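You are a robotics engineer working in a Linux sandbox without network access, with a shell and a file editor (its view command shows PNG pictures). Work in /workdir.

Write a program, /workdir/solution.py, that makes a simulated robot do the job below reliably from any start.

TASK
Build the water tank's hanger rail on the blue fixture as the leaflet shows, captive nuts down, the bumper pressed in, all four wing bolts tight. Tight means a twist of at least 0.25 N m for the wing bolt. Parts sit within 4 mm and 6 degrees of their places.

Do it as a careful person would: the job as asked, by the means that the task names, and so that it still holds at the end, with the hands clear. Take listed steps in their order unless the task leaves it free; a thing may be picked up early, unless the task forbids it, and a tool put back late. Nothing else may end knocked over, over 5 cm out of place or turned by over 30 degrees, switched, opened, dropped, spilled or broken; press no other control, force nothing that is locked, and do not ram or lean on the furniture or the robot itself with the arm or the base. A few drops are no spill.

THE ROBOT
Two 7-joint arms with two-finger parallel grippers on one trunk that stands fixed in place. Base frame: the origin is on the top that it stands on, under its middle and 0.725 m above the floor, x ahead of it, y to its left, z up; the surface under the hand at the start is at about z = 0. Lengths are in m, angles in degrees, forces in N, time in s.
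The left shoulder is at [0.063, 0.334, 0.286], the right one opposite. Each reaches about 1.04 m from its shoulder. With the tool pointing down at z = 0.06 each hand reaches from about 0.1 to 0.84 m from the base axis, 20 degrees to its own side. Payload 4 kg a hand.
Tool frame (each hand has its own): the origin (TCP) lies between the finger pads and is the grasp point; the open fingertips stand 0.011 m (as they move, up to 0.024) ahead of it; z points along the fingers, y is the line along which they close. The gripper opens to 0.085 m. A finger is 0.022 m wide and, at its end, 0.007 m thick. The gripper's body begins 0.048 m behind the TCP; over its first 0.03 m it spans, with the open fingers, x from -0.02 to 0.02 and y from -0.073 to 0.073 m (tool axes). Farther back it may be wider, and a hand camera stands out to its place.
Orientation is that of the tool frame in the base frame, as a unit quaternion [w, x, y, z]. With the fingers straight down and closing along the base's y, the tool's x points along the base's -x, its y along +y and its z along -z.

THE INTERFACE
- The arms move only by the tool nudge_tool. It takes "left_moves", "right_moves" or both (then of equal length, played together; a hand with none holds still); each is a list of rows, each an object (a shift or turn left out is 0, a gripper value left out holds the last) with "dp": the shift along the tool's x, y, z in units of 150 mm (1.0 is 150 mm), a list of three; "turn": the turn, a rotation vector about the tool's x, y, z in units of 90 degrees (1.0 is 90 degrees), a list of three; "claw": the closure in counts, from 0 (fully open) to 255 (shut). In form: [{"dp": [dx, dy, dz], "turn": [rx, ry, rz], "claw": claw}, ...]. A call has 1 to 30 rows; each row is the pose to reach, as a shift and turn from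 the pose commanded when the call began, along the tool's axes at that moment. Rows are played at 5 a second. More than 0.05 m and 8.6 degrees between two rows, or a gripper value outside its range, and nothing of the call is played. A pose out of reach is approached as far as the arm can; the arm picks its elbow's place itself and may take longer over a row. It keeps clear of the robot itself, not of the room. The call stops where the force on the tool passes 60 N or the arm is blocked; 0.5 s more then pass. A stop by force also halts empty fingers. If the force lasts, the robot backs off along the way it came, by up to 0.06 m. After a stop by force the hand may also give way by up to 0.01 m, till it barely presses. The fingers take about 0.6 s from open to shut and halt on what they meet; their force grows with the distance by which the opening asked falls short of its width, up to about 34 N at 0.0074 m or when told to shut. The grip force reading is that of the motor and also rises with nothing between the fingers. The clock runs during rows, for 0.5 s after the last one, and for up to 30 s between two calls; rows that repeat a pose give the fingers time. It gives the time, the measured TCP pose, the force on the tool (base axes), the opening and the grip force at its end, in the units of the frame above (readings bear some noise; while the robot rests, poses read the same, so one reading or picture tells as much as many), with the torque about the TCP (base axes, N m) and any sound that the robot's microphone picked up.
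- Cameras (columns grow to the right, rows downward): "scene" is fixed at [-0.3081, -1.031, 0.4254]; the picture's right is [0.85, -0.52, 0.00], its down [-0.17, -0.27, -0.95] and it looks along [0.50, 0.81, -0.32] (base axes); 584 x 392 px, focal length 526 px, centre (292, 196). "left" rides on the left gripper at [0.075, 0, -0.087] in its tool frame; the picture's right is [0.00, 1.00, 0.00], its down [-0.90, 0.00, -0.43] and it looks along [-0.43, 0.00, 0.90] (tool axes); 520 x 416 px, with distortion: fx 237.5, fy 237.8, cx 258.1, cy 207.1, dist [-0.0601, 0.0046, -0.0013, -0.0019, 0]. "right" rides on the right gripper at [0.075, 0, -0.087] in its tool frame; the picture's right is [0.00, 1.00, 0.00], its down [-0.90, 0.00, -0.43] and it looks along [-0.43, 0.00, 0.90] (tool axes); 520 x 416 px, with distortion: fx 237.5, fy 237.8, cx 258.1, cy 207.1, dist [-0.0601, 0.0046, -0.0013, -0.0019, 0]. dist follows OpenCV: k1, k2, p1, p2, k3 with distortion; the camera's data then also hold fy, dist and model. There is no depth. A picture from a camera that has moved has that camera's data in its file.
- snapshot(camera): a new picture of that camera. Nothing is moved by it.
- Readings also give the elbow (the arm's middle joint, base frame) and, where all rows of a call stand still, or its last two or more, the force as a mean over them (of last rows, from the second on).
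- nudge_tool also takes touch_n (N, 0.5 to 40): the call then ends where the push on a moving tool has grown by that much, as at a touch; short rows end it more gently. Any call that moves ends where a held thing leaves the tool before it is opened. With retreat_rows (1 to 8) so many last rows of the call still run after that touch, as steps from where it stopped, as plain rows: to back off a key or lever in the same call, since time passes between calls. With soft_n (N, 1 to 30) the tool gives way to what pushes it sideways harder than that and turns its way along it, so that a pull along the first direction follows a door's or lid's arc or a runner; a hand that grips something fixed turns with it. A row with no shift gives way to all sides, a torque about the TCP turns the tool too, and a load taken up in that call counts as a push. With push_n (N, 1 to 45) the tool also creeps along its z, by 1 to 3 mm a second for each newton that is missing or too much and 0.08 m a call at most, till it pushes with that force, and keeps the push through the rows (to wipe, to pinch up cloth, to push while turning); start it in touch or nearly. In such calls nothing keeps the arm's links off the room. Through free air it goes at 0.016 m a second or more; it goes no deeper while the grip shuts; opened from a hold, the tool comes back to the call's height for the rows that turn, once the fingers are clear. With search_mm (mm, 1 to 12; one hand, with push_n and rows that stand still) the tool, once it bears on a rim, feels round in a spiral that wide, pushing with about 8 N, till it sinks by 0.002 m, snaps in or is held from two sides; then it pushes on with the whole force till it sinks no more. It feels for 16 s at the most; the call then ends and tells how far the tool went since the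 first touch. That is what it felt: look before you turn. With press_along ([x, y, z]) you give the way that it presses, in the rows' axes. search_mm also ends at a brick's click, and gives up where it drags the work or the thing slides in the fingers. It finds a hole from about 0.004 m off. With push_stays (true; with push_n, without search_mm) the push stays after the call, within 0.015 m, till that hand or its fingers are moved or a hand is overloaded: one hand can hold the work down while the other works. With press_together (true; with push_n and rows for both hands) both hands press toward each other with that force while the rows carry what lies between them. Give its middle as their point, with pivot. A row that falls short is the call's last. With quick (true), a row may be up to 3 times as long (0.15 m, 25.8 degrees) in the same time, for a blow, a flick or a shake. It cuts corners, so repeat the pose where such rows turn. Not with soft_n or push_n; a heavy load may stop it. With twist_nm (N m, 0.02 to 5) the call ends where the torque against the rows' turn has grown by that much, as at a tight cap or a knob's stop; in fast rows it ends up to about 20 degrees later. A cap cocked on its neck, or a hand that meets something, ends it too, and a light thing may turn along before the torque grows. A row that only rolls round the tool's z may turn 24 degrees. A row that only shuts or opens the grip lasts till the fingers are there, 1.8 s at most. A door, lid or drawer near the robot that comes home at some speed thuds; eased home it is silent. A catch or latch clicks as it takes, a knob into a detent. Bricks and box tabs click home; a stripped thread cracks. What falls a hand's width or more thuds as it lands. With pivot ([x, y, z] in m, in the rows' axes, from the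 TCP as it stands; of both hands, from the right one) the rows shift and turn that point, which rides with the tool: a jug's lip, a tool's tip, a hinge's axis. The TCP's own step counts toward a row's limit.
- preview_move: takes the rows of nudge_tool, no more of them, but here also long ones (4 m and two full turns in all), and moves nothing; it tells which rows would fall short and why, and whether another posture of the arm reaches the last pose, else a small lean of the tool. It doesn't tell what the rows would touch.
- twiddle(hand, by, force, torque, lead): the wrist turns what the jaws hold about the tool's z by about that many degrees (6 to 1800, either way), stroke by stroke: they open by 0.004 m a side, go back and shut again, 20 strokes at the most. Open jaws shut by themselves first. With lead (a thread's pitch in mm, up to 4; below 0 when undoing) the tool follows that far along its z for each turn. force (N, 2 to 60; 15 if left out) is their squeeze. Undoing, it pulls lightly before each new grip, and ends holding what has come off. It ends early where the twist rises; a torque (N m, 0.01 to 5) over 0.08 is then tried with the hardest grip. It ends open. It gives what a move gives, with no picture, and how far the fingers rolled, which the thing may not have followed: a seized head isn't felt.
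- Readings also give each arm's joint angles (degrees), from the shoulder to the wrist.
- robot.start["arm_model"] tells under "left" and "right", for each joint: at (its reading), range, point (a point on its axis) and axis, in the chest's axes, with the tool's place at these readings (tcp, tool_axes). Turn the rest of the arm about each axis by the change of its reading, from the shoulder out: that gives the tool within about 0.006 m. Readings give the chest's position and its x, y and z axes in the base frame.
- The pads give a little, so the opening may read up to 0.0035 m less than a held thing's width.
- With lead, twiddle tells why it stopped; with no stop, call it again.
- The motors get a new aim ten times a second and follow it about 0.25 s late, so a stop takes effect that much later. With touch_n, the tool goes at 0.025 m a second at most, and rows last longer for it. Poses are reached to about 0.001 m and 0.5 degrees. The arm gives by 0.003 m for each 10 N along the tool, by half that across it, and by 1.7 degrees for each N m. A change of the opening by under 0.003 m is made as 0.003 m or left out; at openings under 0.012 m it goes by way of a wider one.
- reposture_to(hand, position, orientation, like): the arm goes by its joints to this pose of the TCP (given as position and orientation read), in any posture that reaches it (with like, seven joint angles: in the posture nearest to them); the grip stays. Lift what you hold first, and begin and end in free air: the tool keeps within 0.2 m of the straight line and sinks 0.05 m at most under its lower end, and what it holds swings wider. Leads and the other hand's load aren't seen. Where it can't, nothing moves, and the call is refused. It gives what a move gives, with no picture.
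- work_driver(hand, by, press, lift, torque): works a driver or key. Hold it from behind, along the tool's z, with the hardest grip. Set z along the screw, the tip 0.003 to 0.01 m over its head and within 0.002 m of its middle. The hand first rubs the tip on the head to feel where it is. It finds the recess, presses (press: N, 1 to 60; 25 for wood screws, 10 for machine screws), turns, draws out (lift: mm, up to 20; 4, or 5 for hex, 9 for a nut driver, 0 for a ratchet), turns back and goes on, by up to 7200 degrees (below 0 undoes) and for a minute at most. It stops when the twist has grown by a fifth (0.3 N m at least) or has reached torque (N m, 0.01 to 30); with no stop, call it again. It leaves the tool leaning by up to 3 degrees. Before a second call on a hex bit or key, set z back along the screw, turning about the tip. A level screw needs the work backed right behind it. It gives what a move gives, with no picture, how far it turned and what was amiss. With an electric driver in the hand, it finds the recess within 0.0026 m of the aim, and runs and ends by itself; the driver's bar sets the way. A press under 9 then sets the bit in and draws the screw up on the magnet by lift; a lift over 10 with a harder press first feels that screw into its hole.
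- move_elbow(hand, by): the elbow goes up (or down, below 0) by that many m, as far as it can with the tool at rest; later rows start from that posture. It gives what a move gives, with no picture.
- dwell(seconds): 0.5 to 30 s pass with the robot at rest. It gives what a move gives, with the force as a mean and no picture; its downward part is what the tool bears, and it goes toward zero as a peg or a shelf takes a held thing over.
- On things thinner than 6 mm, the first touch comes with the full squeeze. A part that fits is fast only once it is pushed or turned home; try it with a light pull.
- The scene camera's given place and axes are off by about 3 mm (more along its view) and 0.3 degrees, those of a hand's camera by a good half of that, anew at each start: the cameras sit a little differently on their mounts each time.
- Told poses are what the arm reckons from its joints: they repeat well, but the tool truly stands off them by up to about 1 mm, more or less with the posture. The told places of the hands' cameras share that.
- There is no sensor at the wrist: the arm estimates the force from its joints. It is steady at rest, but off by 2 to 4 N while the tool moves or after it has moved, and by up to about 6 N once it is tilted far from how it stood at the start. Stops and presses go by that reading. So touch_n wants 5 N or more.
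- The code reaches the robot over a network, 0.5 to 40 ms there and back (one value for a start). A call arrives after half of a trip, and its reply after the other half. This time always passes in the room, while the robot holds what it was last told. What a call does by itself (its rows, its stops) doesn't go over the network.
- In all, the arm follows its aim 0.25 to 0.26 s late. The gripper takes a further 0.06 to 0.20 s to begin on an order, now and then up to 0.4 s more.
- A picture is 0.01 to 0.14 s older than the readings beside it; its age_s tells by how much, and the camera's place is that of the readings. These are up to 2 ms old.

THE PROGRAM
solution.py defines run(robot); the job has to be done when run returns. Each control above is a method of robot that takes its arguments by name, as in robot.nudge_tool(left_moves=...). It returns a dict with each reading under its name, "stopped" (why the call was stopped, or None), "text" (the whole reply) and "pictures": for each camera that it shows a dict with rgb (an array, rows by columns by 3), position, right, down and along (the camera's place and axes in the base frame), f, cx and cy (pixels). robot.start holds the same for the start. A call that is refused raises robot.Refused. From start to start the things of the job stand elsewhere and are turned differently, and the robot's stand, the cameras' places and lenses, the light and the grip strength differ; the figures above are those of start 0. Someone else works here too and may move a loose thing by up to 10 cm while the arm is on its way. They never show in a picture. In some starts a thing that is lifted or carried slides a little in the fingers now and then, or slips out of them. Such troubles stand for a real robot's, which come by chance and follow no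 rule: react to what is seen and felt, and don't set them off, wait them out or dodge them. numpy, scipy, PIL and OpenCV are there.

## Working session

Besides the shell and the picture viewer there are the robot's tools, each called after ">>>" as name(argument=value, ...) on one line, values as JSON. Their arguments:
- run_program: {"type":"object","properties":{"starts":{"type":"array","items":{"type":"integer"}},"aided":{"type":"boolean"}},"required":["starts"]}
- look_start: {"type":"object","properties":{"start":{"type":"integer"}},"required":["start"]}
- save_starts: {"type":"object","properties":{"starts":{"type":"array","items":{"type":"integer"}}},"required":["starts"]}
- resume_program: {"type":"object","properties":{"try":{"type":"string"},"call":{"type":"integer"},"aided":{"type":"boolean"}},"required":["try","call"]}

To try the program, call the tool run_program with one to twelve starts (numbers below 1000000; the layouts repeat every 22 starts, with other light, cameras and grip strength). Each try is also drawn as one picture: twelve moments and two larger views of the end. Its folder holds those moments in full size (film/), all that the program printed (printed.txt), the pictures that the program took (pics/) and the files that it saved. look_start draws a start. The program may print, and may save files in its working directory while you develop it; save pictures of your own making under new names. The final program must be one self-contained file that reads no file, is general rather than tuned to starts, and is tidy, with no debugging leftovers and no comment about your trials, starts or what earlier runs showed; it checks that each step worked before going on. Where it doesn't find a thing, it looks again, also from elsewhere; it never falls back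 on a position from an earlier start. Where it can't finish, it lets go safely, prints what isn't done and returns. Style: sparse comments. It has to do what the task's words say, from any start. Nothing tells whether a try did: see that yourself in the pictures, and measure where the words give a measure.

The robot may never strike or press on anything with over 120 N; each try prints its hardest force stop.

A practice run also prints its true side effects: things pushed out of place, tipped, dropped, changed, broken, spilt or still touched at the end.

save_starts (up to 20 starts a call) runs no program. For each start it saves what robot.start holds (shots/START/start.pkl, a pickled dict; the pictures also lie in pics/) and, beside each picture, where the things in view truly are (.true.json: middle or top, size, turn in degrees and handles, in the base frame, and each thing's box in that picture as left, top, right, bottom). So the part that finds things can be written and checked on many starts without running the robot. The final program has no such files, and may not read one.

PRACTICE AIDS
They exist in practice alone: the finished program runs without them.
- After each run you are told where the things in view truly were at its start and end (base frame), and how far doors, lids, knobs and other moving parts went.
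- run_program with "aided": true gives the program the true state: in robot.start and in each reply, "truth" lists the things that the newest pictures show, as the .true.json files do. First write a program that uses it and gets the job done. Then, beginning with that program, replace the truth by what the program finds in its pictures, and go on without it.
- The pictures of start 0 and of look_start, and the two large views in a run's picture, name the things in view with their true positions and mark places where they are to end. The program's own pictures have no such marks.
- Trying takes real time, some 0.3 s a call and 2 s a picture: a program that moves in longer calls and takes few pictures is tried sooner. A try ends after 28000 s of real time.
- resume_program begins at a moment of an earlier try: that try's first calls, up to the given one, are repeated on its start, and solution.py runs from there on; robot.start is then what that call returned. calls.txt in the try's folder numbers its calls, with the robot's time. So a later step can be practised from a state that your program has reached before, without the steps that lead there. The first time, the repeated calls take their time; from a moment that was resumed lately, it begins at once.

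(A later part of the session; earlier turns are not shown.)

>>> run_program(starts=[236,245,248,249,250,251,252,253,254,255,256,257])

```text
start 236: the program ran to its end; ended at 1955 s after 974 calls; force stops 0; side effects: none; picture: runs/078_start236/film.png
truly, at the start (base frame, m): welded anchor plate middle [0.143, 0.601, 0.021], turned -104.0 degrees; welded anchor plate middle [0.122, 0.513, 0.021], turned -104.0 degrees; welded anchor plate middle [0.221, 0.582, 0.021], turned -104.0 degrees; welded anchor plate middle [0.2, 0.494, 0.021], turned -104.0 degrees; channel rail middle [0.319, 0.191, 0.009], turned -91.0 degrees; rubber pad middle [0.323, 0.503, 0.004], turned -78.0 degrees; strap bracket middle [0.309, -0.098, 0.017], turned -95.0 degrees; rubber pad middle [0.4, 0.542, 0.004], turned -95.0 degrees; strap bracket middle [0.409, -0.117, 0.017], turned -103.0 degrees; flanged bush middle [0.122, -0.059, 0.03], turned -75.0 degrees; flanged bush middle [0.137, -0.111, 0.03], turned -75.0 degrees; flanged bush middle [0.151, -0.163, 0.03], turned -75.0 degrees; flanged bush middle [0.165, -0.215, 0.03], turned -75.0 degrees; wing bolt middle [0.182, -0.042, 0.036], turned -75.0 degrees; wing bolt middle [0.197, -0.094, 0.036], turned -75.0 degrees; wing bolt middle [0.211, -0.146, 0.036], turned -75.0 degrees
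truly, at the end (base frame, m): channel rail middle [0.21, 0.216, 0.04], turned -90.0 degrees; rubber pad middle [0.211, 0.306, 0.053], turned -90.0 degrees; strap bracket middle [0.209, 0.124, 0.074], turned -90.0 degrees; rubber pad middle [0.21, 0.124, 0.053], turned -90.0 degrees; strap bracket middle [0.21, 0.305, 0.074], turned 90.0 degrees; flanged bush middle [0.21, 0.351, 0.06], turned -134.0 degrees; flanged bush middle [0.21, 0.08, 0.06], turned -48.0 degrees; flanged bush middle [0.21, 0.17, 0.06], turned -71.0 degrees; flanged bush middle [0.21, 0.26, 0.06], turned 79.0 degrees; wing bolt middle [0.21, 0.26, 0.064], turned -140.0 degrees; wing bolt middle [0.21, 0.17, 0.064], turned -71.0 degrees; wing bolt middle [0.21, 0.35, 0.064], turned 113.0 degrees; wing bolt middle [0.21, 0.079, 0.064], turned -85.0 degrees; rubber bumper middle [0.21, 0.216, 0.054], turned -127.0 degrees; parts board middle [0.172, 0.547, 0.012], turned -104.0 degrees; parts board middle [0.307, -0.245, 0.008], turned -113.0 degrees
Trying again: a bush slipped from the fingers
The hanger rail is built; its wing bolts took 0.82, 0.86, 0.66, 0.74 N m.

start 245: the program ran to its end; ended at 2764 s after 1222 calls; force stops 0; side effects: none; picture: runs/078_start245/film.png
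truly, at the start (base frame, m): welded anchor plate middle [0.112, 0.197, 0.021], turned -88.0 degrees; welded anchor plate middle [0.115, 0.107, 0.021], turned -88.0 degrees; welded anchor plate middle [0.192, 0.199, 0.021], turned -88.0 degrees; welded anchor plate middle [0.195, 0.109, 0.021], turned -88.0 degrees; channel rail middle [0.336, -0.203, 0.009], turned -93.0 degrees; rubber pad middle [0.32, 0.104, 0.004], turned -100.0 degrees; strap bracket middle [0.302, -0.463, 0.017], turned -66.0 degrees; rubber pad middle [0.43, 0.139, 0.004], turned -108.0 degrees; strap bracket middle [0.421, -0.477, 0.017], turned -85.0 degrees; flanged bush middle [0.113, -0.436, 0.03], turned -106.0 degrees; flanged bush middle [0.099, -0.488, 0.03], turned -106.0 degrees; flanged bush middle [0.084, -0.54, 0.03], turned -106.0 degrees; flanged bush middle [0.07, -0.592, 0.03], turned -106.0 degrees; wing bolt middle [0.173, -0.453, 0.036], turned -106.0 degrees; wing bolt middle [0.159, -0.505, 0.036], turned -106.0 degrees; wing bolt middle [0.144, -0.557, 0.036], turned -106.0 degrees
truly, at the end (base frame, m): channel rail middle [0.21, -0.184, 0.04], turned 90.0 degrees; rubber pad middle [0.21, -0.274, 0.053], turned -91.0 degrees; strap bracket middle [0.209, -0.275, 0.074], turned -89.0 degrees; rubber pad middle [0.21, -0.094, 0.053], turned -91.0 degrees; strap bracket middle [0.211, -0.095, 0.074], turned -91.0 degrees; flanged bush middle [0.21, -0.319, 0.06], turned -107.0 degrees; flanged bush middle [0.21, -0.23, 0.06], turned -44.0 degrees; flanged bush middle [0.211, -0.049, 0.06], turned -65.0 degrees; flanged bush middle [0.21, -0.14, 0.06], turned -78.0 degrees; wing bolt middle [0.21, -0.32, 0.064], turned -18.0 degrees; wing bolt middle [0.21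, -0.23, 0.064], turned -40.0 degrees; wing bolt middle [0.21, -0.14, 0.064], turned -43.0 degrees; wing bolt middle [0.211, -0.05, 0.064], turned 122.0 degrees; rubber bumper middle [0.21, -0.184, 0.054], turned 88.0 degrees; parts board middle [0.121, -0.522, 0.015], turned -105.0 degrees; carton of tank straps middle [0.565, 0.225, 0.05], turned -92.0 degrees
Trying again: a rail is not where it should be
Trying again: a place could not be looked at
Trying again: a rail is not where it should be
Trying again: a rail does not go into its place
Trying again: no free way for the right arm
Trying again: a bracket slipped from the fingers
The hanger rail is built; its wing bolts took 0.59, 0.66, 0.63, 0.66 N m.

start 248: the program ran to its end; ended at 2272 s after 1052 calls; force stops 2, the hardest at 73 N; side effects: none; picture: runs/078_start248/film.png
truly, at the start (base frame, m): welded anchor plate middle [0.102, 0.577, 0.021], turned -62.0 degrees; welded anchor plate middle [0.173, 0.615, 0.021], turned -62.0 degrees; welded anchor plate middle [0.215, 0.535, 0.021], turned -62.0 degrees; channel rail middle [0.314, 0.252, 0.009], turned -95.0 degrees; rubber pad middle [0.328, 0.542, 0.004], turned -85.0 degrees; strap bracket middle [0.312, -0.045, 0.017], turned -104.0 degrees; rubber pad middle [0.397, 0.537, 0.004], turned -93.0 degrees; strap bracket middle [0.435, -0.096, 0.017], turned -77.0 degrees; flanged bush middle [0.173, -0.023, 0.03], turned -108.0 degrees; flanged bush middle [0.156, -0.074, 0.03], turned -108.0 degrees; flanged bush middle [0.14, -0.125, 0.03], turned -108.0 degrees; flanged bush middle [0.123, -0.177, 0.03], turned -108.0 degrees; wing bolt middle [0.232, -0.042, 0.036], turned -108.0 degrees; wing bolt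 middle [0.215, -0.093, 0.036], turned -108.0 degrees; wing bolt middle [0.199, -0.144, 0.036], turned -108.0 degrees; wing bolt middle [0.182, -0.196, 0.036], turned -108.0 degrees
truly, at the end (base frame, m): channel rail middle [0.21, 0.214, 0.04], turned -90.0 degrees; rubber pad middle [0.21, 0.125, 0.053], turned -93.0 degrees; strap bracket middle [0.21, 0.125, 0.074], turned -92.0 degrees; rubber pad middle [0.21, 0.305, 0.053], turned 91.0 degrees; strap bracket middle [0.21, 0.305, 0.074], turned -89.0 degrees; flanged bush middle [0.211, 0.26, 0.06], turned -107.0 degrees; flanged bush middle [0.21, 0.35, 0.06], turned -164.0 degrees; flanged bush middle [0.209, 0.08, 0.06], turned -108.0 degrees; flanged bush middle [0.211, 0.17, 0.06], turned -138.0 degrees; wing bolt middle [0.21, 0.17, 0.064], turned -90.0 degrees; wing bolt middle [0.21, 0.26, 0.064], turned -177.0 degrees; wing bolt middle [0.21, 0.35, 0.064], turned 133.0 degrees; wing bolt middle [0.21, 0.08, 0.064], turned -136.0 degrees; rubber bumper middle [0.21, 0.214, 0.054], turned -67.0 degrees; parts board middle [0.159, 0.556, 0.012], turned -62.0 degrees; parts board middle [0.349, -0.187, 0.008], turned -80.0 degrees
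Trying again: a bush does not lie right
Trying again: the fingers missed a bush
Trying again: a bush does not lie right
The hanger rail is built; its wing bolts took 0.57, 0.71, 0.57, 0.94 N m.

start 249: the program ran to its end; ended at 862 s after 318 calls; force stops 0; side effects: none; picture: runs/078_start249/film.png
truly, at the start (base frame, m): welded anchor plate middle [0.076, 0.577, 0.021], turned -90.0 degrees; welded anchor plate middle [0.076, 0.487, 0.021], turned -90.0 degrees; welded anchor plate middle [0.156, 0.577, 0.021], turned -90.0 degrees; welded anchor plate middle [0.156, 0.487, 0.021], turned -90.0 degrees; channel rail middle [0.359, 0.235, 0.009], turned -89.0 degrees; rubber pad middle [0.347, 0.557, 0.004], turned -92.0 degrees; strap bracket middle [0.307, -0.054, 0.017], turned -77.0 degrees; rubber pad middle [0.43, 0.454, 0.004], turned -92.0 degrees; strap bracket middle [0.403, -0.095, 0.017], turned -101.0 degrees; flanged bush middle [0.141, -0.041, 0.03], turned -101.0 degrees; flanged bush middle [0.13, -0.094, 0.03], turned -101.0 degrees; flanged bush middle [0.119, -0.147, 0.03], turned -101.0 degrees; flanged bush middle [0.109, -0.2, 0.03], turned -101.0 degrees; wing bolt middle [0.201, -0.053, 0.036], turned -101.0 degrees; wing bolt middle [0.191, -0.106, 0.036], turned -101.0 degrees; wing bolt middle [0.18, -0.159, 0.036], turned -101.0 degrees
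truly, at the end (base frame, m): 
Trying again: a plate slipped from the fingers
Trying again: a pad slipped from the fingers
Stopped: there is no way to handle a pad
Not done: 1 x pad not in place; 2 x bracket not in place; 4 x bush not in place; 4 x wing bolt not in place; 4 x wing bolt not tight; 1 x rail not down on the fixture

start 250: the program ran to its end; ended at 1691 s after 897 calls; force stops 0; side effects: none; picture: runs/078_start250/film.png
truly, at the start (base frame, m): welded anchor plate middle [0.165, 0.221, 0.021], turned -90.0 degrees; welded anchor plate middle [0.166, 0.131, 0.021], turned -90.0 degrees; welded anchor plate middle [0.245, 0.221, 0.021], turned -90.0 degrees; welded anchor plate middle [0.246, 0.131, 0.021], turned -90.0 degrees; channel rail middle [0.335, -0.22, 0.009], turned -80.0 degrees; rubber pad middle [0.336, 0.046, 0.004], turned -101.0 degrees; strap bracket middle [0.262, -0.54, 0.017], turned -97.0 degrees; rubber pad middle [0.432, 0.073, 0.004], turned -83.0 degrees; strap bracket middle [0.379, -0.503, 0.017], turned -94.0 degrees; flanged bush middle [0.123, -0.445, 0.03], turned -112.0 degrees; flanged bush middle [0.103, -0.495, 0.03], turned -112.0 degrees; flanged bush middle [0.083, -0.545, 0.03], turned -112.0 degrees; flanged bush middle [0.063, -0.595, 0.03], turned -112.0 degrees; wing bolt middle [0.181, -0.468, 0.036], turned -112.0 degrees; wing bolt middle [0.161, -0.518, 0.036], turned -112.0 degrees; wing bolt middle [0.14, -0.568, 0.036], turned -112.0 degrees
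truly, at the end (base frame, m): channel rail middle [0.21, -0.186, 0.04], turned -90.0 degrees; rubber pad middle [0.209, -0.275, 0.053], turned -91.0 degrees; strap bracket middle [0.21, -0.275, 0.074], turned -91.0 degrees; rubber pad middle [0.211, -0.094, 0.053], turned -90.0 degrees; strap bracket middle [0.211, -0.095, 0.074], turned -90.0 degrees; flanged bush middle [0.209, -0.32, 0.06], turned -127.0 degrees; flanged bush middle [0.21, -0.23, 0.06], turned -56.0 degrees; flanged bush middle [0.211, -0.14, 0.06], turned -71.0 degrees; wing bolt middle [0.21, -0.32, 0.064], turned -173.0 degrees; wing bolt middle [0.21, -0.23, 0.064], turned 13.0 degrees; wing bolt middle [0.21, -0.14, 0.064], turned -38.0 degrees; wing bolt middle [0.211, -0.05, 0.064], turned -102.0 degrees; rubber bumper middle [0.21, -0.186, 0.054], turned 33.0 degrees; parts board middle [0.121, -0.531, 0.015], turned -112.0 degrees; carton of tank straps middle [0.565, 0.225, 0.05], turned -92.0 degrees; parts board middle [0.206, 0.176, 0.012], turned -90.0 degrees
The hanger rail is built; its wing bolts took 0.53, 0.85, 0.75, 0.75 N m.

start 251: the program ran to its end; ended at 1767 s after 888 calls; force stops 0; side effects: none; picture: runs/078_start251/film.png
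truly, at the start (base frame, m): welded anchor plate middle [0.074, 0.611, 0.021], turned -123.0 degrees; welded anchor plate middle [0.025, 0.536, 0.021], turned -123.0 degrees; channel rail middle [0.305, 0.191, 0.009], turned -88.0 degrees; rubber pad middle [0.295, 0.571, 0.004], turned -70.0 degrees; strap bracket middle [0.309, -0.099, 0.017], turned -70.0 degrees; rubber pad middle [0.416, 0.517, 0.004], turned -111.0 degrees; strap bracket middle [0.416, -0.109, 0.017], turned -79.0 degrees; flanged bush middle [0.121, -0.061, 0.03], turned -80.0 degrees; flanged bush middle [0.131, -0.114, 0.03], turned -80.0 degrees; flanged bush middle [0.141, -0.167, 0.03], turned -80.0 degrees; flanged bush middle [0.15, -0.22, 0.03], turned -80.0 degrees; wing bolt middle [0.182, -0.05, 0.036], turned -80.0 degrees; wing bolt middle [0.192, -0.103, 0.036], turned -80.0 degrees; wing bolt middle [0.202, -0.156, 0.036], turned -80.0 degrees; wing bolt middle [0.211, -0.209, 0.036], turned -80.0 degrees; rubber bumper middle [0.341, -0.25, 0.021], turned -101.0 degrees
truly, at the end (base frame, m): channel rail middle [0.21, 0.215, 0.04], turned -90.0 degrees; rubber pad middle [0.21, 0.305, 0.053], turned -91.0 degrees; strap bracket middle [0.21, 0.125, 0.074], turned -92.0 degrees; rubber pad middle [0.21, 0.125, 0.053], turned -91.0 degrees; strap bracket middle [0.21, 0.305, 0.074], turned -92.0 degrees; flanged bush middle [0.209, 0.08, 0.06], turned -107.0 degrees; wing bolt middle [0.21, 0.259, 0.064], turned -147.0 degrees; wing bolt middle [0.21, 0.17, 0.064], turned -65.0 degrees; wing bolt middle [0.21, 0.35, 0.064], turned 122.0 degrees; wing bolt middle [0.21, 0.08, 0.064], turned -140.0 degrees; rubber bumper middle [0.21, 0.215, 0.054], turned -100.0 degrees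; parts board middle [0.083, 0.551, 0.012], turned -123.0 degrees; parts board middle [0.341, -0.25, 0.008], turned -101.0 degrees
The hanger rail is built; its wing bolts took 0.69, 0.67, 0.51, 0.54 N m.

start 252: the program ran to its end; ended at 2006 s after 1021 calls; force stops 0; side effects: none; picture: runs/078_start252/film.png
truly, at the start (base frame, m): welded anchor plate middle [0.172, 0.234, 0.021], turned -112.0 degrees; welded anchor plate middle [0.139, 0.15, 0.021], turned -112.0 degrees; welded anchor plate middle [0.247, 0.204, 0.021], turned -112.0 degrees; welded anchor plate middle [0.214, 0.12, 0.021], turned -112.0 degrees; channel rail middle [0.341, -0.182, 0.009], turned -82.0 degrees; rubber pad middle [0.331, 0.154, 0.004], turned -94.0 degrees; strap bracket middle [0.268, -0.543, 0.017], turned -91.0 degrees; rubber pad middle [0.413, 0.148, 0.004], turned -79.0 degrees; strap bracket middle [0.37, -0.442, 0.017], turned -71.0 degrees; flanged bush middle [0.083, -0.415, 0.03], turned -105.0 degrees; flanged bush middle [0.068, -0.467, 0.03], turned -105.0 degrees; flanged bush middle [0.054, -0.519, 0.03], turned -105.0 degrees; flanged bush middle [0.04, -0.571, 0.03], turned -105.0 degrees; wing bolt middle [0.142, -0.431, 0.036], turned -105.0 degrees; wing bolt middle [0.128, -0.483, 0.036], turned -105.0 degrees; wing bolt middle [0.114, -0.535, 0.036], turned -105.0 degrees
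truly, at the end (base frame, m): channel rail middle [0.21, -0.185, 0.04], turned -90.0 degrees; rubber pad middle [0.209, -0.276, 0.053], turned 90.0 degrees; strap bracket middle [0.21, -0.275, 0.074], turned -91.0 degrees; rubber pad middle [0.211, -0.095, 0.053], turned -90.0 degrees; strap bracket middle [0.211, -0.095, 0.074], turned 90.0 degrees; flanged bush middle [0.209, -0.32, 0.06], turned -89.0 degrees; flanged bush middle [0.21, -0.23, 0.06], turned 2.0 degrees; flanged bush middle [0.211, -0.14, 0.06], turned -85.0 degrees; flanged bush middle [0.211, -0.051, 0.06], turned -22.0 degrees; wing bolt middle [0.21, -0.32, 0.064], turned -83.0 degrees; wing bolt middle [0.21, -0.23, 0.064], turned -32.0 degrees; wing bolt middle [0.211, -0.05, 0.064], turned -70.0 degrees; wing bolt middle [0.211, -0.14, 0.064], turned -55.0 degrees; rubber bumper middle [0.21, -0.185, 0.054], turned 116.0 degrees; parts board middle [0.09, -0.501, 0.015], turned -105.0 degrees; parts board middle [0.291, -0.671, 0.008], turned -64.0 degrees
Trying again: a bush does not lie right
Trying again: a bush does not lie right
The hanger rail is built; its wing bolts took 0.68, 0.65, 0.63, 0.52 N m.

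start 253: the program ran to its end; ended at 1771 s after 921 calls; force stops 0; side effects: none; picture: runs/078_start253/film.png
truly, at the start (base frame, m): welded anchor plate middle [0.136, 0.169, 0.021], turned -67.0 degrees; welded anchor plate middle [0.171, 0.086, 0.021], turned -67.0 degrees; welded anchor plate middle [0.209, 0.2, 0.021], turned -67.0 degrees; welded anchor plate middle [0.245, 0.118, 0.021], turned -67.0 degrees; channel rail middle [0.345, -0.151, 0.009], turned -91.0 degrees; rubber pad middle [0.347, 0.122, 0.004], turned -87.0 degrees; strap bracket middle [0.341, -0.441, 0.017], turned -92.0 degrees; rubber pad middle [0.441, 0.151, 0.004], turned -88.0 degrees; strap bracket middle [0.411, -0.501, 0.017], turned -94.0 degrees; flanged bush middle [0.164, -0.455, 0.03], turned -128.0 degrees; flanged bush middle [0.131, -0.497, 0.03], turned -128.0 degrees; flanged bush middle [0.097, -0.54, 0.03], turned -128.0 degrees; flanged bush middle [0.064, -0.582, 0.03], turned -128.0 degrees; wing bolt middle [0.213, -0.493, 0.036], turned -128.0 degrees; wing bolt middle [0.18, -0.535, 0.036], turned -128.0 degrees; wing bolt middle [0.146, -0.578, 0.036], turned -128.0 degrees
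truly, at the end (base frame, m): channel rail middle [0.21, -0.185, 0.04], turned -90.0 degrees; rubber pad middle [0.21, -0.095, 0.053], turned -89.0 degrees; strap bracket middle [0.21, -0.274, 0.074], turned -90.0 degrees; rubber pad middle [0.21, -0.274, 0.053], turned -90.0 degrees; strap bracket middle [0.21, -0.095, 0.074], turned -90.0 degrees; flanged bush middle [0.209, -0.319, 0.06], turned -136.0 degrees; flanged bush middle [0.21, -0.23, 0.06], turned -88.0 degrees; flanged bush middle [0.211, -0.14, 0.06], turned -47.0 degrees; flanged bush middle [0.21, -0.051, 0.06], turned -130.0 degrees; wing bolt middle [0.209, -0.319, 0.064], turned -21.0 degrees; wing bolt middle [0.21, -0.23, 0.064], turned 6.0 degrees; wing bolt middle [0.211, -0.14, 0.064], turned -40.0 degrees; wing bolt middle [0.21, -0.05, 0.064], turned 116.0 degrees; rubber bumper middle [0.21, -0.185, 0.054], turned 117.0 degrees; parts board middle [0.138, -0.537, 0.015], turned -128.0 degrees; carton of tank straps middle [0.565, 0.225, 0.05], turned -92.0 degrees
The hanger rail is built; its wing bolts took 0.81, 0.82, 0.77, 0.76 N m.

start 254: the program ran to its end; ended at 1736 s after 889 calls; force stops 1, the hardest at 87 N; side effects: none; picture: runs/078_start254/film.png
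truly, at the start (base frame, m): welded anchor plate middle [0.059, 0.57, 0.021], turned -57.0 degrees; welded anchor plate middle [0.108, 0.494, 0.021], turned -57.0 degrees; welded anchor plate middle [0.127, 0.613, 0.021], turned -57.0 degrees; welded anchor plate middle [0.175, 0.537, 0.021], turned -57.0 degrees; channel rail middle [0.345, 0.247, 0.009], turned -98.0 degrees; rubber pad middle [0.275, 0.579, 0.004], turned -107.0 degrees; strap bracket middle [0.342, -0.105, 0.017], turned -86.0 degrees; rubber pad middle [0.397, 0.568, 0.004], turned -110.0 degrees; strap bracket middle [0.407, -0.103, 0.017], turned -90.0 degrees; flanged bush middle [0.21, -0.061, 0.03], turned -101.0 degrees; flanged bush middle [0.201, -0.114, 0.03], turned -101.0 degrees; flanged bush middle [0.191, -0.167, 0.03], turned -101.0 degrees; flanged bush middle [0.181, -0.22, 0.03], turned -101.0 degrees; wing bolt middle [0.271, -0.072, 0.036], turned -101.0 degrees; wing bolt middle [0.261, -0.125, 0.036], turned -101.0 degrees; wing bolt middle [0.252, -0.178, 0.036], turned -101.0 degrees
truly, at the end (base frame, m): channel rail middle [0.21, 0.215, 0.04], turned -90.0 degrees; rubber pad middle [0.21, 0.305, 0.053], turned 92.0 degrees; strap bracket middle [0.21, 0.125, 0.074], turned -88.0 degrees; rubber pad middle [0.21, 0.125, 0.053], turned 92.0 degrees; strap bracket middle [0.21, 0.305, 0.074], turned 91.0 degrees; flanged bush middle [0.211, 0.26, 0.06], turned -74.0 degrees; flanged bush middle [0.209, 0.349, 0.06], turned -163.0 degrees; flanged bush middle [0.209, 0.169, 0.06], turned -13.0 degrees; flanged bush middle [0.211, 0.08, 0.06], turned -96.0 degrees; wing bolt middle [0.21, 0.26, 0.064], turned -114.0 degrees; wing bolt middle [0.21, 0.17, 0.064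], turned -100.0 degrees; wing bolt middle [0.21, 0.349, 0.064], turned 123.0 degrees; wing bolt middle [0.21, 0.08, 0.064], turned -179.0 degrees; rubber bumper middle [0.21, 0.215, 0.054], turned 15.0 degrees; parts board middle [0.117, 0.553, 0.012], turned -57.0 degrees; parts board middle [0.392, -0.237, 0.008], turned -90.0 degrees
The hanger rail is built; its wing bolts took 0.59, 0.66, 0.80, 0.58 N m.

start 255: the program ran to its end; ended at 2084 s after 1029 calls; force stops 0; side effects: none; picture: runs/078_start255/film.png
truly, at the start (base frame, m): welded anchor plate middle [0.147, 0.175, 0.021], turned -96.0 degrees; welded anchor plate middle [0.138, 0.086, 0.021], turned -96.0 degrees; welded anchor plate middle [0.227, 0.167, 0.021], turned -96.0 degrees; welded anchor plate middle [0.218, 0.077, 0.021], turned -96.0 degrees; channel rail middle [0.344, -0.199, 0.009], turned -89.0 degrees; rubber pad middle [0.304, 0.145, 0.004], turned -90.0 degrees; strap bracket middle [0.25, -0.505, 0.017], turned -103.0 degrees; rubber pad middle [0.394, 0.094, 0.004], turned -107.0 degrees; strap bracket middle [0.368, -0.453, 0.017], turned -88.0 degrees; flanged bush middle [0.039, -0.46, 0.03], turned -66.0 degrees; flanged bush middle [0.061, -0.51, 0.03], turned -66.0 degrees; flanged bush middle [0.083, -0.559, 0.03], turned -66.0 degrees; flanged bush middle [0.105, -0.608, 0.03], turned -66.0 degrees; wing bolt middle [0.095, -0.435, 0.036], turned -66.0 degrees; wing bolt middle [0.117, -0.484, 0.036], turned -66.0 degrees; wing bolt middle [0.14, -0.534, 0.036], turned -66.0 degrees
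truly, at the end (base frame, m): channel rail middle [0.21, -0.185, 0.04], turned -90.0 degrees; rubber pad middle [0.21, -0.095, 0.053], turned -90.0 degrees; strap bracket middle [0.209, -0.275, 0.074], turned -90.0 degrees; rubber pad middle [0.209, -0.275, 0.053], turned -90.0 degrees; strap bracket middle [0.21, -0.095, 0.074], turned -90.0 degrees; flanged bush middle [0.21, -0.32, 0.06], turned -7.0 degrees; flanged bush middle [0.21, -0.23, 0.06], turned 1.0 degrees; flanged bush middle [0.21, -0.14, 0.06], turned -33.0 degrees; flanged bush middle [0.209, -0.05, 0.06], turned -143.0 degrees; wing bolt middle [0.209, -0.32, 0.064], turned -64.0 degrees; wing bolt middle [0.21, -0.23, 0.064], turned -57.0 degrees; wing bolt middle [0.21, -0.14, 0.064], turned -56.0 degrees; wing bolt middle [0.21, -0.05, 0.064], turned 139.0 degrees; rubber bumper middle [0.21, -0.185, 0.054], turned 86.0 degrees; parts board middle [0.099, -0.522, 0.015], turned -66.0 degrees; carton of tank straps middle [0.565, 0.225, 0.05], turned -92.0 degrees
Trying again: a pad is not where it should be
Trying again: a bush does not lie right
Trying again: a wing bolt slipped from the fingers
The hanger rail is built; its wing bolts took 0.55, 0.65, 0.55, 0.77 N m.

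start 256: the program ran to its end; ended at 1828 s after 916 calls; force stops 0; side effects: none; picture: runs/078_start256/film.png
truly, at the start (base frame, m): welded anchor plate middle [0.093, 0.611, 0.021], turned -91.0 degrees; welded anchor plate middle [0.173, 0.61, 0.021], turned -91.0 degrees; welded anchor plate middle [0.172, 0.52, 0.021], turned -91.0 degrees; channel rail middle [0.357, 0.207, 0.009], turned -87.0 degrees; rubber pad middle [0.286, 0.561, 0.004], turned -66.0 degrees; strap bracket middle [0.286, -0.05, 0.017], turned -77.0 degrees; rubber pad middle [0.432, 0.518, 0.004], turned -76.0 degrees; strap bracket middle [0.405, -0.111, 0.017], turned -96.0 degrees; flanged bush middle [0.144, -0.031, 0.03], turned -94.0 degrees; flanged bush middle [0.14, -0.085, 0.03], turned -94.0 degrees; flanged bush middle [0.136, -0.139, 0.03], turned -94.0 degrees; flanged bush middle [0.132, -0.193, 0.03], turned -94.0 degrees; wing bolt middle [0.206, -0.036, 0.036], turned -94.0 degrees; wing bolt middle [0.202, -0.09, 0.036], turned -94.0 degrees; wing bolt middle [0.198, -0.144, 0.036], turned -94.0 degrees; wing bolt middle [0.194, -0.197, 0.036], turned -94.0 degrees
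truly, at the end (base frame, m): channel rail middle [0.21, 0.215, 0.04], turned -90.0 degrees; rubber pad middle [0.21, 0.124, 0.053], turned -89.0 degrees; strap bracket middle [0.21, 0.125, 0.074], turned -90.0 degrees; rubber pad middle [0.21, 0.305, 0.053], turned 91.0 degrees; strap bracket middle [0.21, 0.305, 0.074], turned 91.0 degrees; flanged bush middle [0.21, 0.26, 0.06], turned -87.0 degrees; flanged bush middle [0.209, 0.349, 0.06], turned -163.0 degrees; flanged bush middle [0.21, 0.17, 0.06], turned -91.0 degrees; flanged bush middle [0.21, 0.08, 0.06], turned -41.0 degrees; wing bolt middle [0.21, 0.17, 0.064], turned -84.0 degrees; wing bolt middle [0.21, 0.26, 0.064], turned -179.0 degrees; wing bolt middle [0.21, 0.349, 0.064], turned 123.0 degrees; wing bolt middle [0.209, 0.08, 0.064], turned -52.0 degrees; rubber bumper middle [0.21, 0.215, 0.054], turned 53.0 degrees; parts board middle [0.132, 0.566, 0.012], turned -91.0 degrees; parts board middle [0.35, -0.228, 0.008], turned -52.0 degrees
The hanger rail is built; its wing bolts took 0.66, 0.54, 0.83, 0.63 N m.

start 257: the program ran to its end; ended at 2130 s after 1067 calls; force stops 0; side effects: none; picture: runs/078_start257/film.png
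truly, at the start (base frame, m): welded anchor plate middle [0.062, 0.203, 0.021], turned -92.0 degrees; welded anchor plate middle [0.059, 0.113, 0.021], turned -92.0 degrees; welded anchor plate middle [0.142, 0.2, 0.021], turned -92.0 degrees; welded anchor plate middle [0.139, 0.11, 0.021], turned -92.0 degrees; channel rail middle [0.335, -0.217, 0.009], turned -93.0 degrees; rubber pad middle [0.277, 0.149, 0.004], turned -102.0 degrees; strap bracket middle [0.245, -0.498, 0.017], turned -85.0 degrees; rubber pad middle [0.372, 0.189, 0.004], turned -72.0 degrees; strap bracket middle [0.322, -0.49, 0.017], turned -97.0 degrees; flanged bush middle [0.05, -0.453, 0.03], turned -68.0 degrees; flanged bush middle [0.07, -0.503, 0.03], turned -68.0 degrees; flanged bush middle [0.091, -0.553, 0.03], turned -68.0 degrees; flanged bush middle [0.111, -0.603, 0.03], turned -68.0 degrees; wing bolt middle [0.107, -0.43, 0.036], turned -68.0 degrees; wing bolt middle [0.128, -0.48, 0.036], turned -68.0 degrees; wing bolt middle [0.148, -0.53, 0.036], turned -68.0 degrees
truly, at the end (base frame, m): channel rail middle [0.21, -0.185, 0.04], turned -90.0 degrees; rubber pad middle [0.21, -0.095, 0.053], turned -89.0 degrees; strap bracket middle [0.209, -0.274, 0.074], turned -90.0 degrees; rubber pad middle [0.209, -0.275, 0.053], turned 90.0 degrees; strap bracket middle [0.21, -0.094, 0.074], turned -89.0 degrees; flanged bush middle [0.209, -0.32, 0.06], turned -16.0 degrees; flanged bush middle [0.21, -0.23, 0.06], turned -38.0 degrees; flanged bush middle [0.21, -0.14, 0.06], turned 15.0 degrees; wing bolt middle [0.209, -0.32, 0.064], turned -76.0 degrees; wing bolt middle [0.21, -0.23, 0.064], turned -44.0 degrees; wing bolt middle [0.21, -0.14, 0.064], turned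 -43.0 degrees; wing bolt middle [0.21, -0.05, 0.064], turned -76.0 degrees; rubber bumper middle [0.21, -0.185, 0.054], turned -47.0 degrees; parts board middle [0.201, -0.676, 0.008], turned -107.0 degrees; parts board middle [0.108, -0.517, 0.015], turned -68.0 degrees; carton of tank straps middle [0.565, 0.225, 0.05], turned -92.0 degrees
Trying again: a bush does not lie right
Trying again: a bush does not lie right
Trying again: a wing bolt slipped from the fingers
The hanger rail is built; its wing bolts took 0.77, 0.52, 0.73, 0.62 N m.
```

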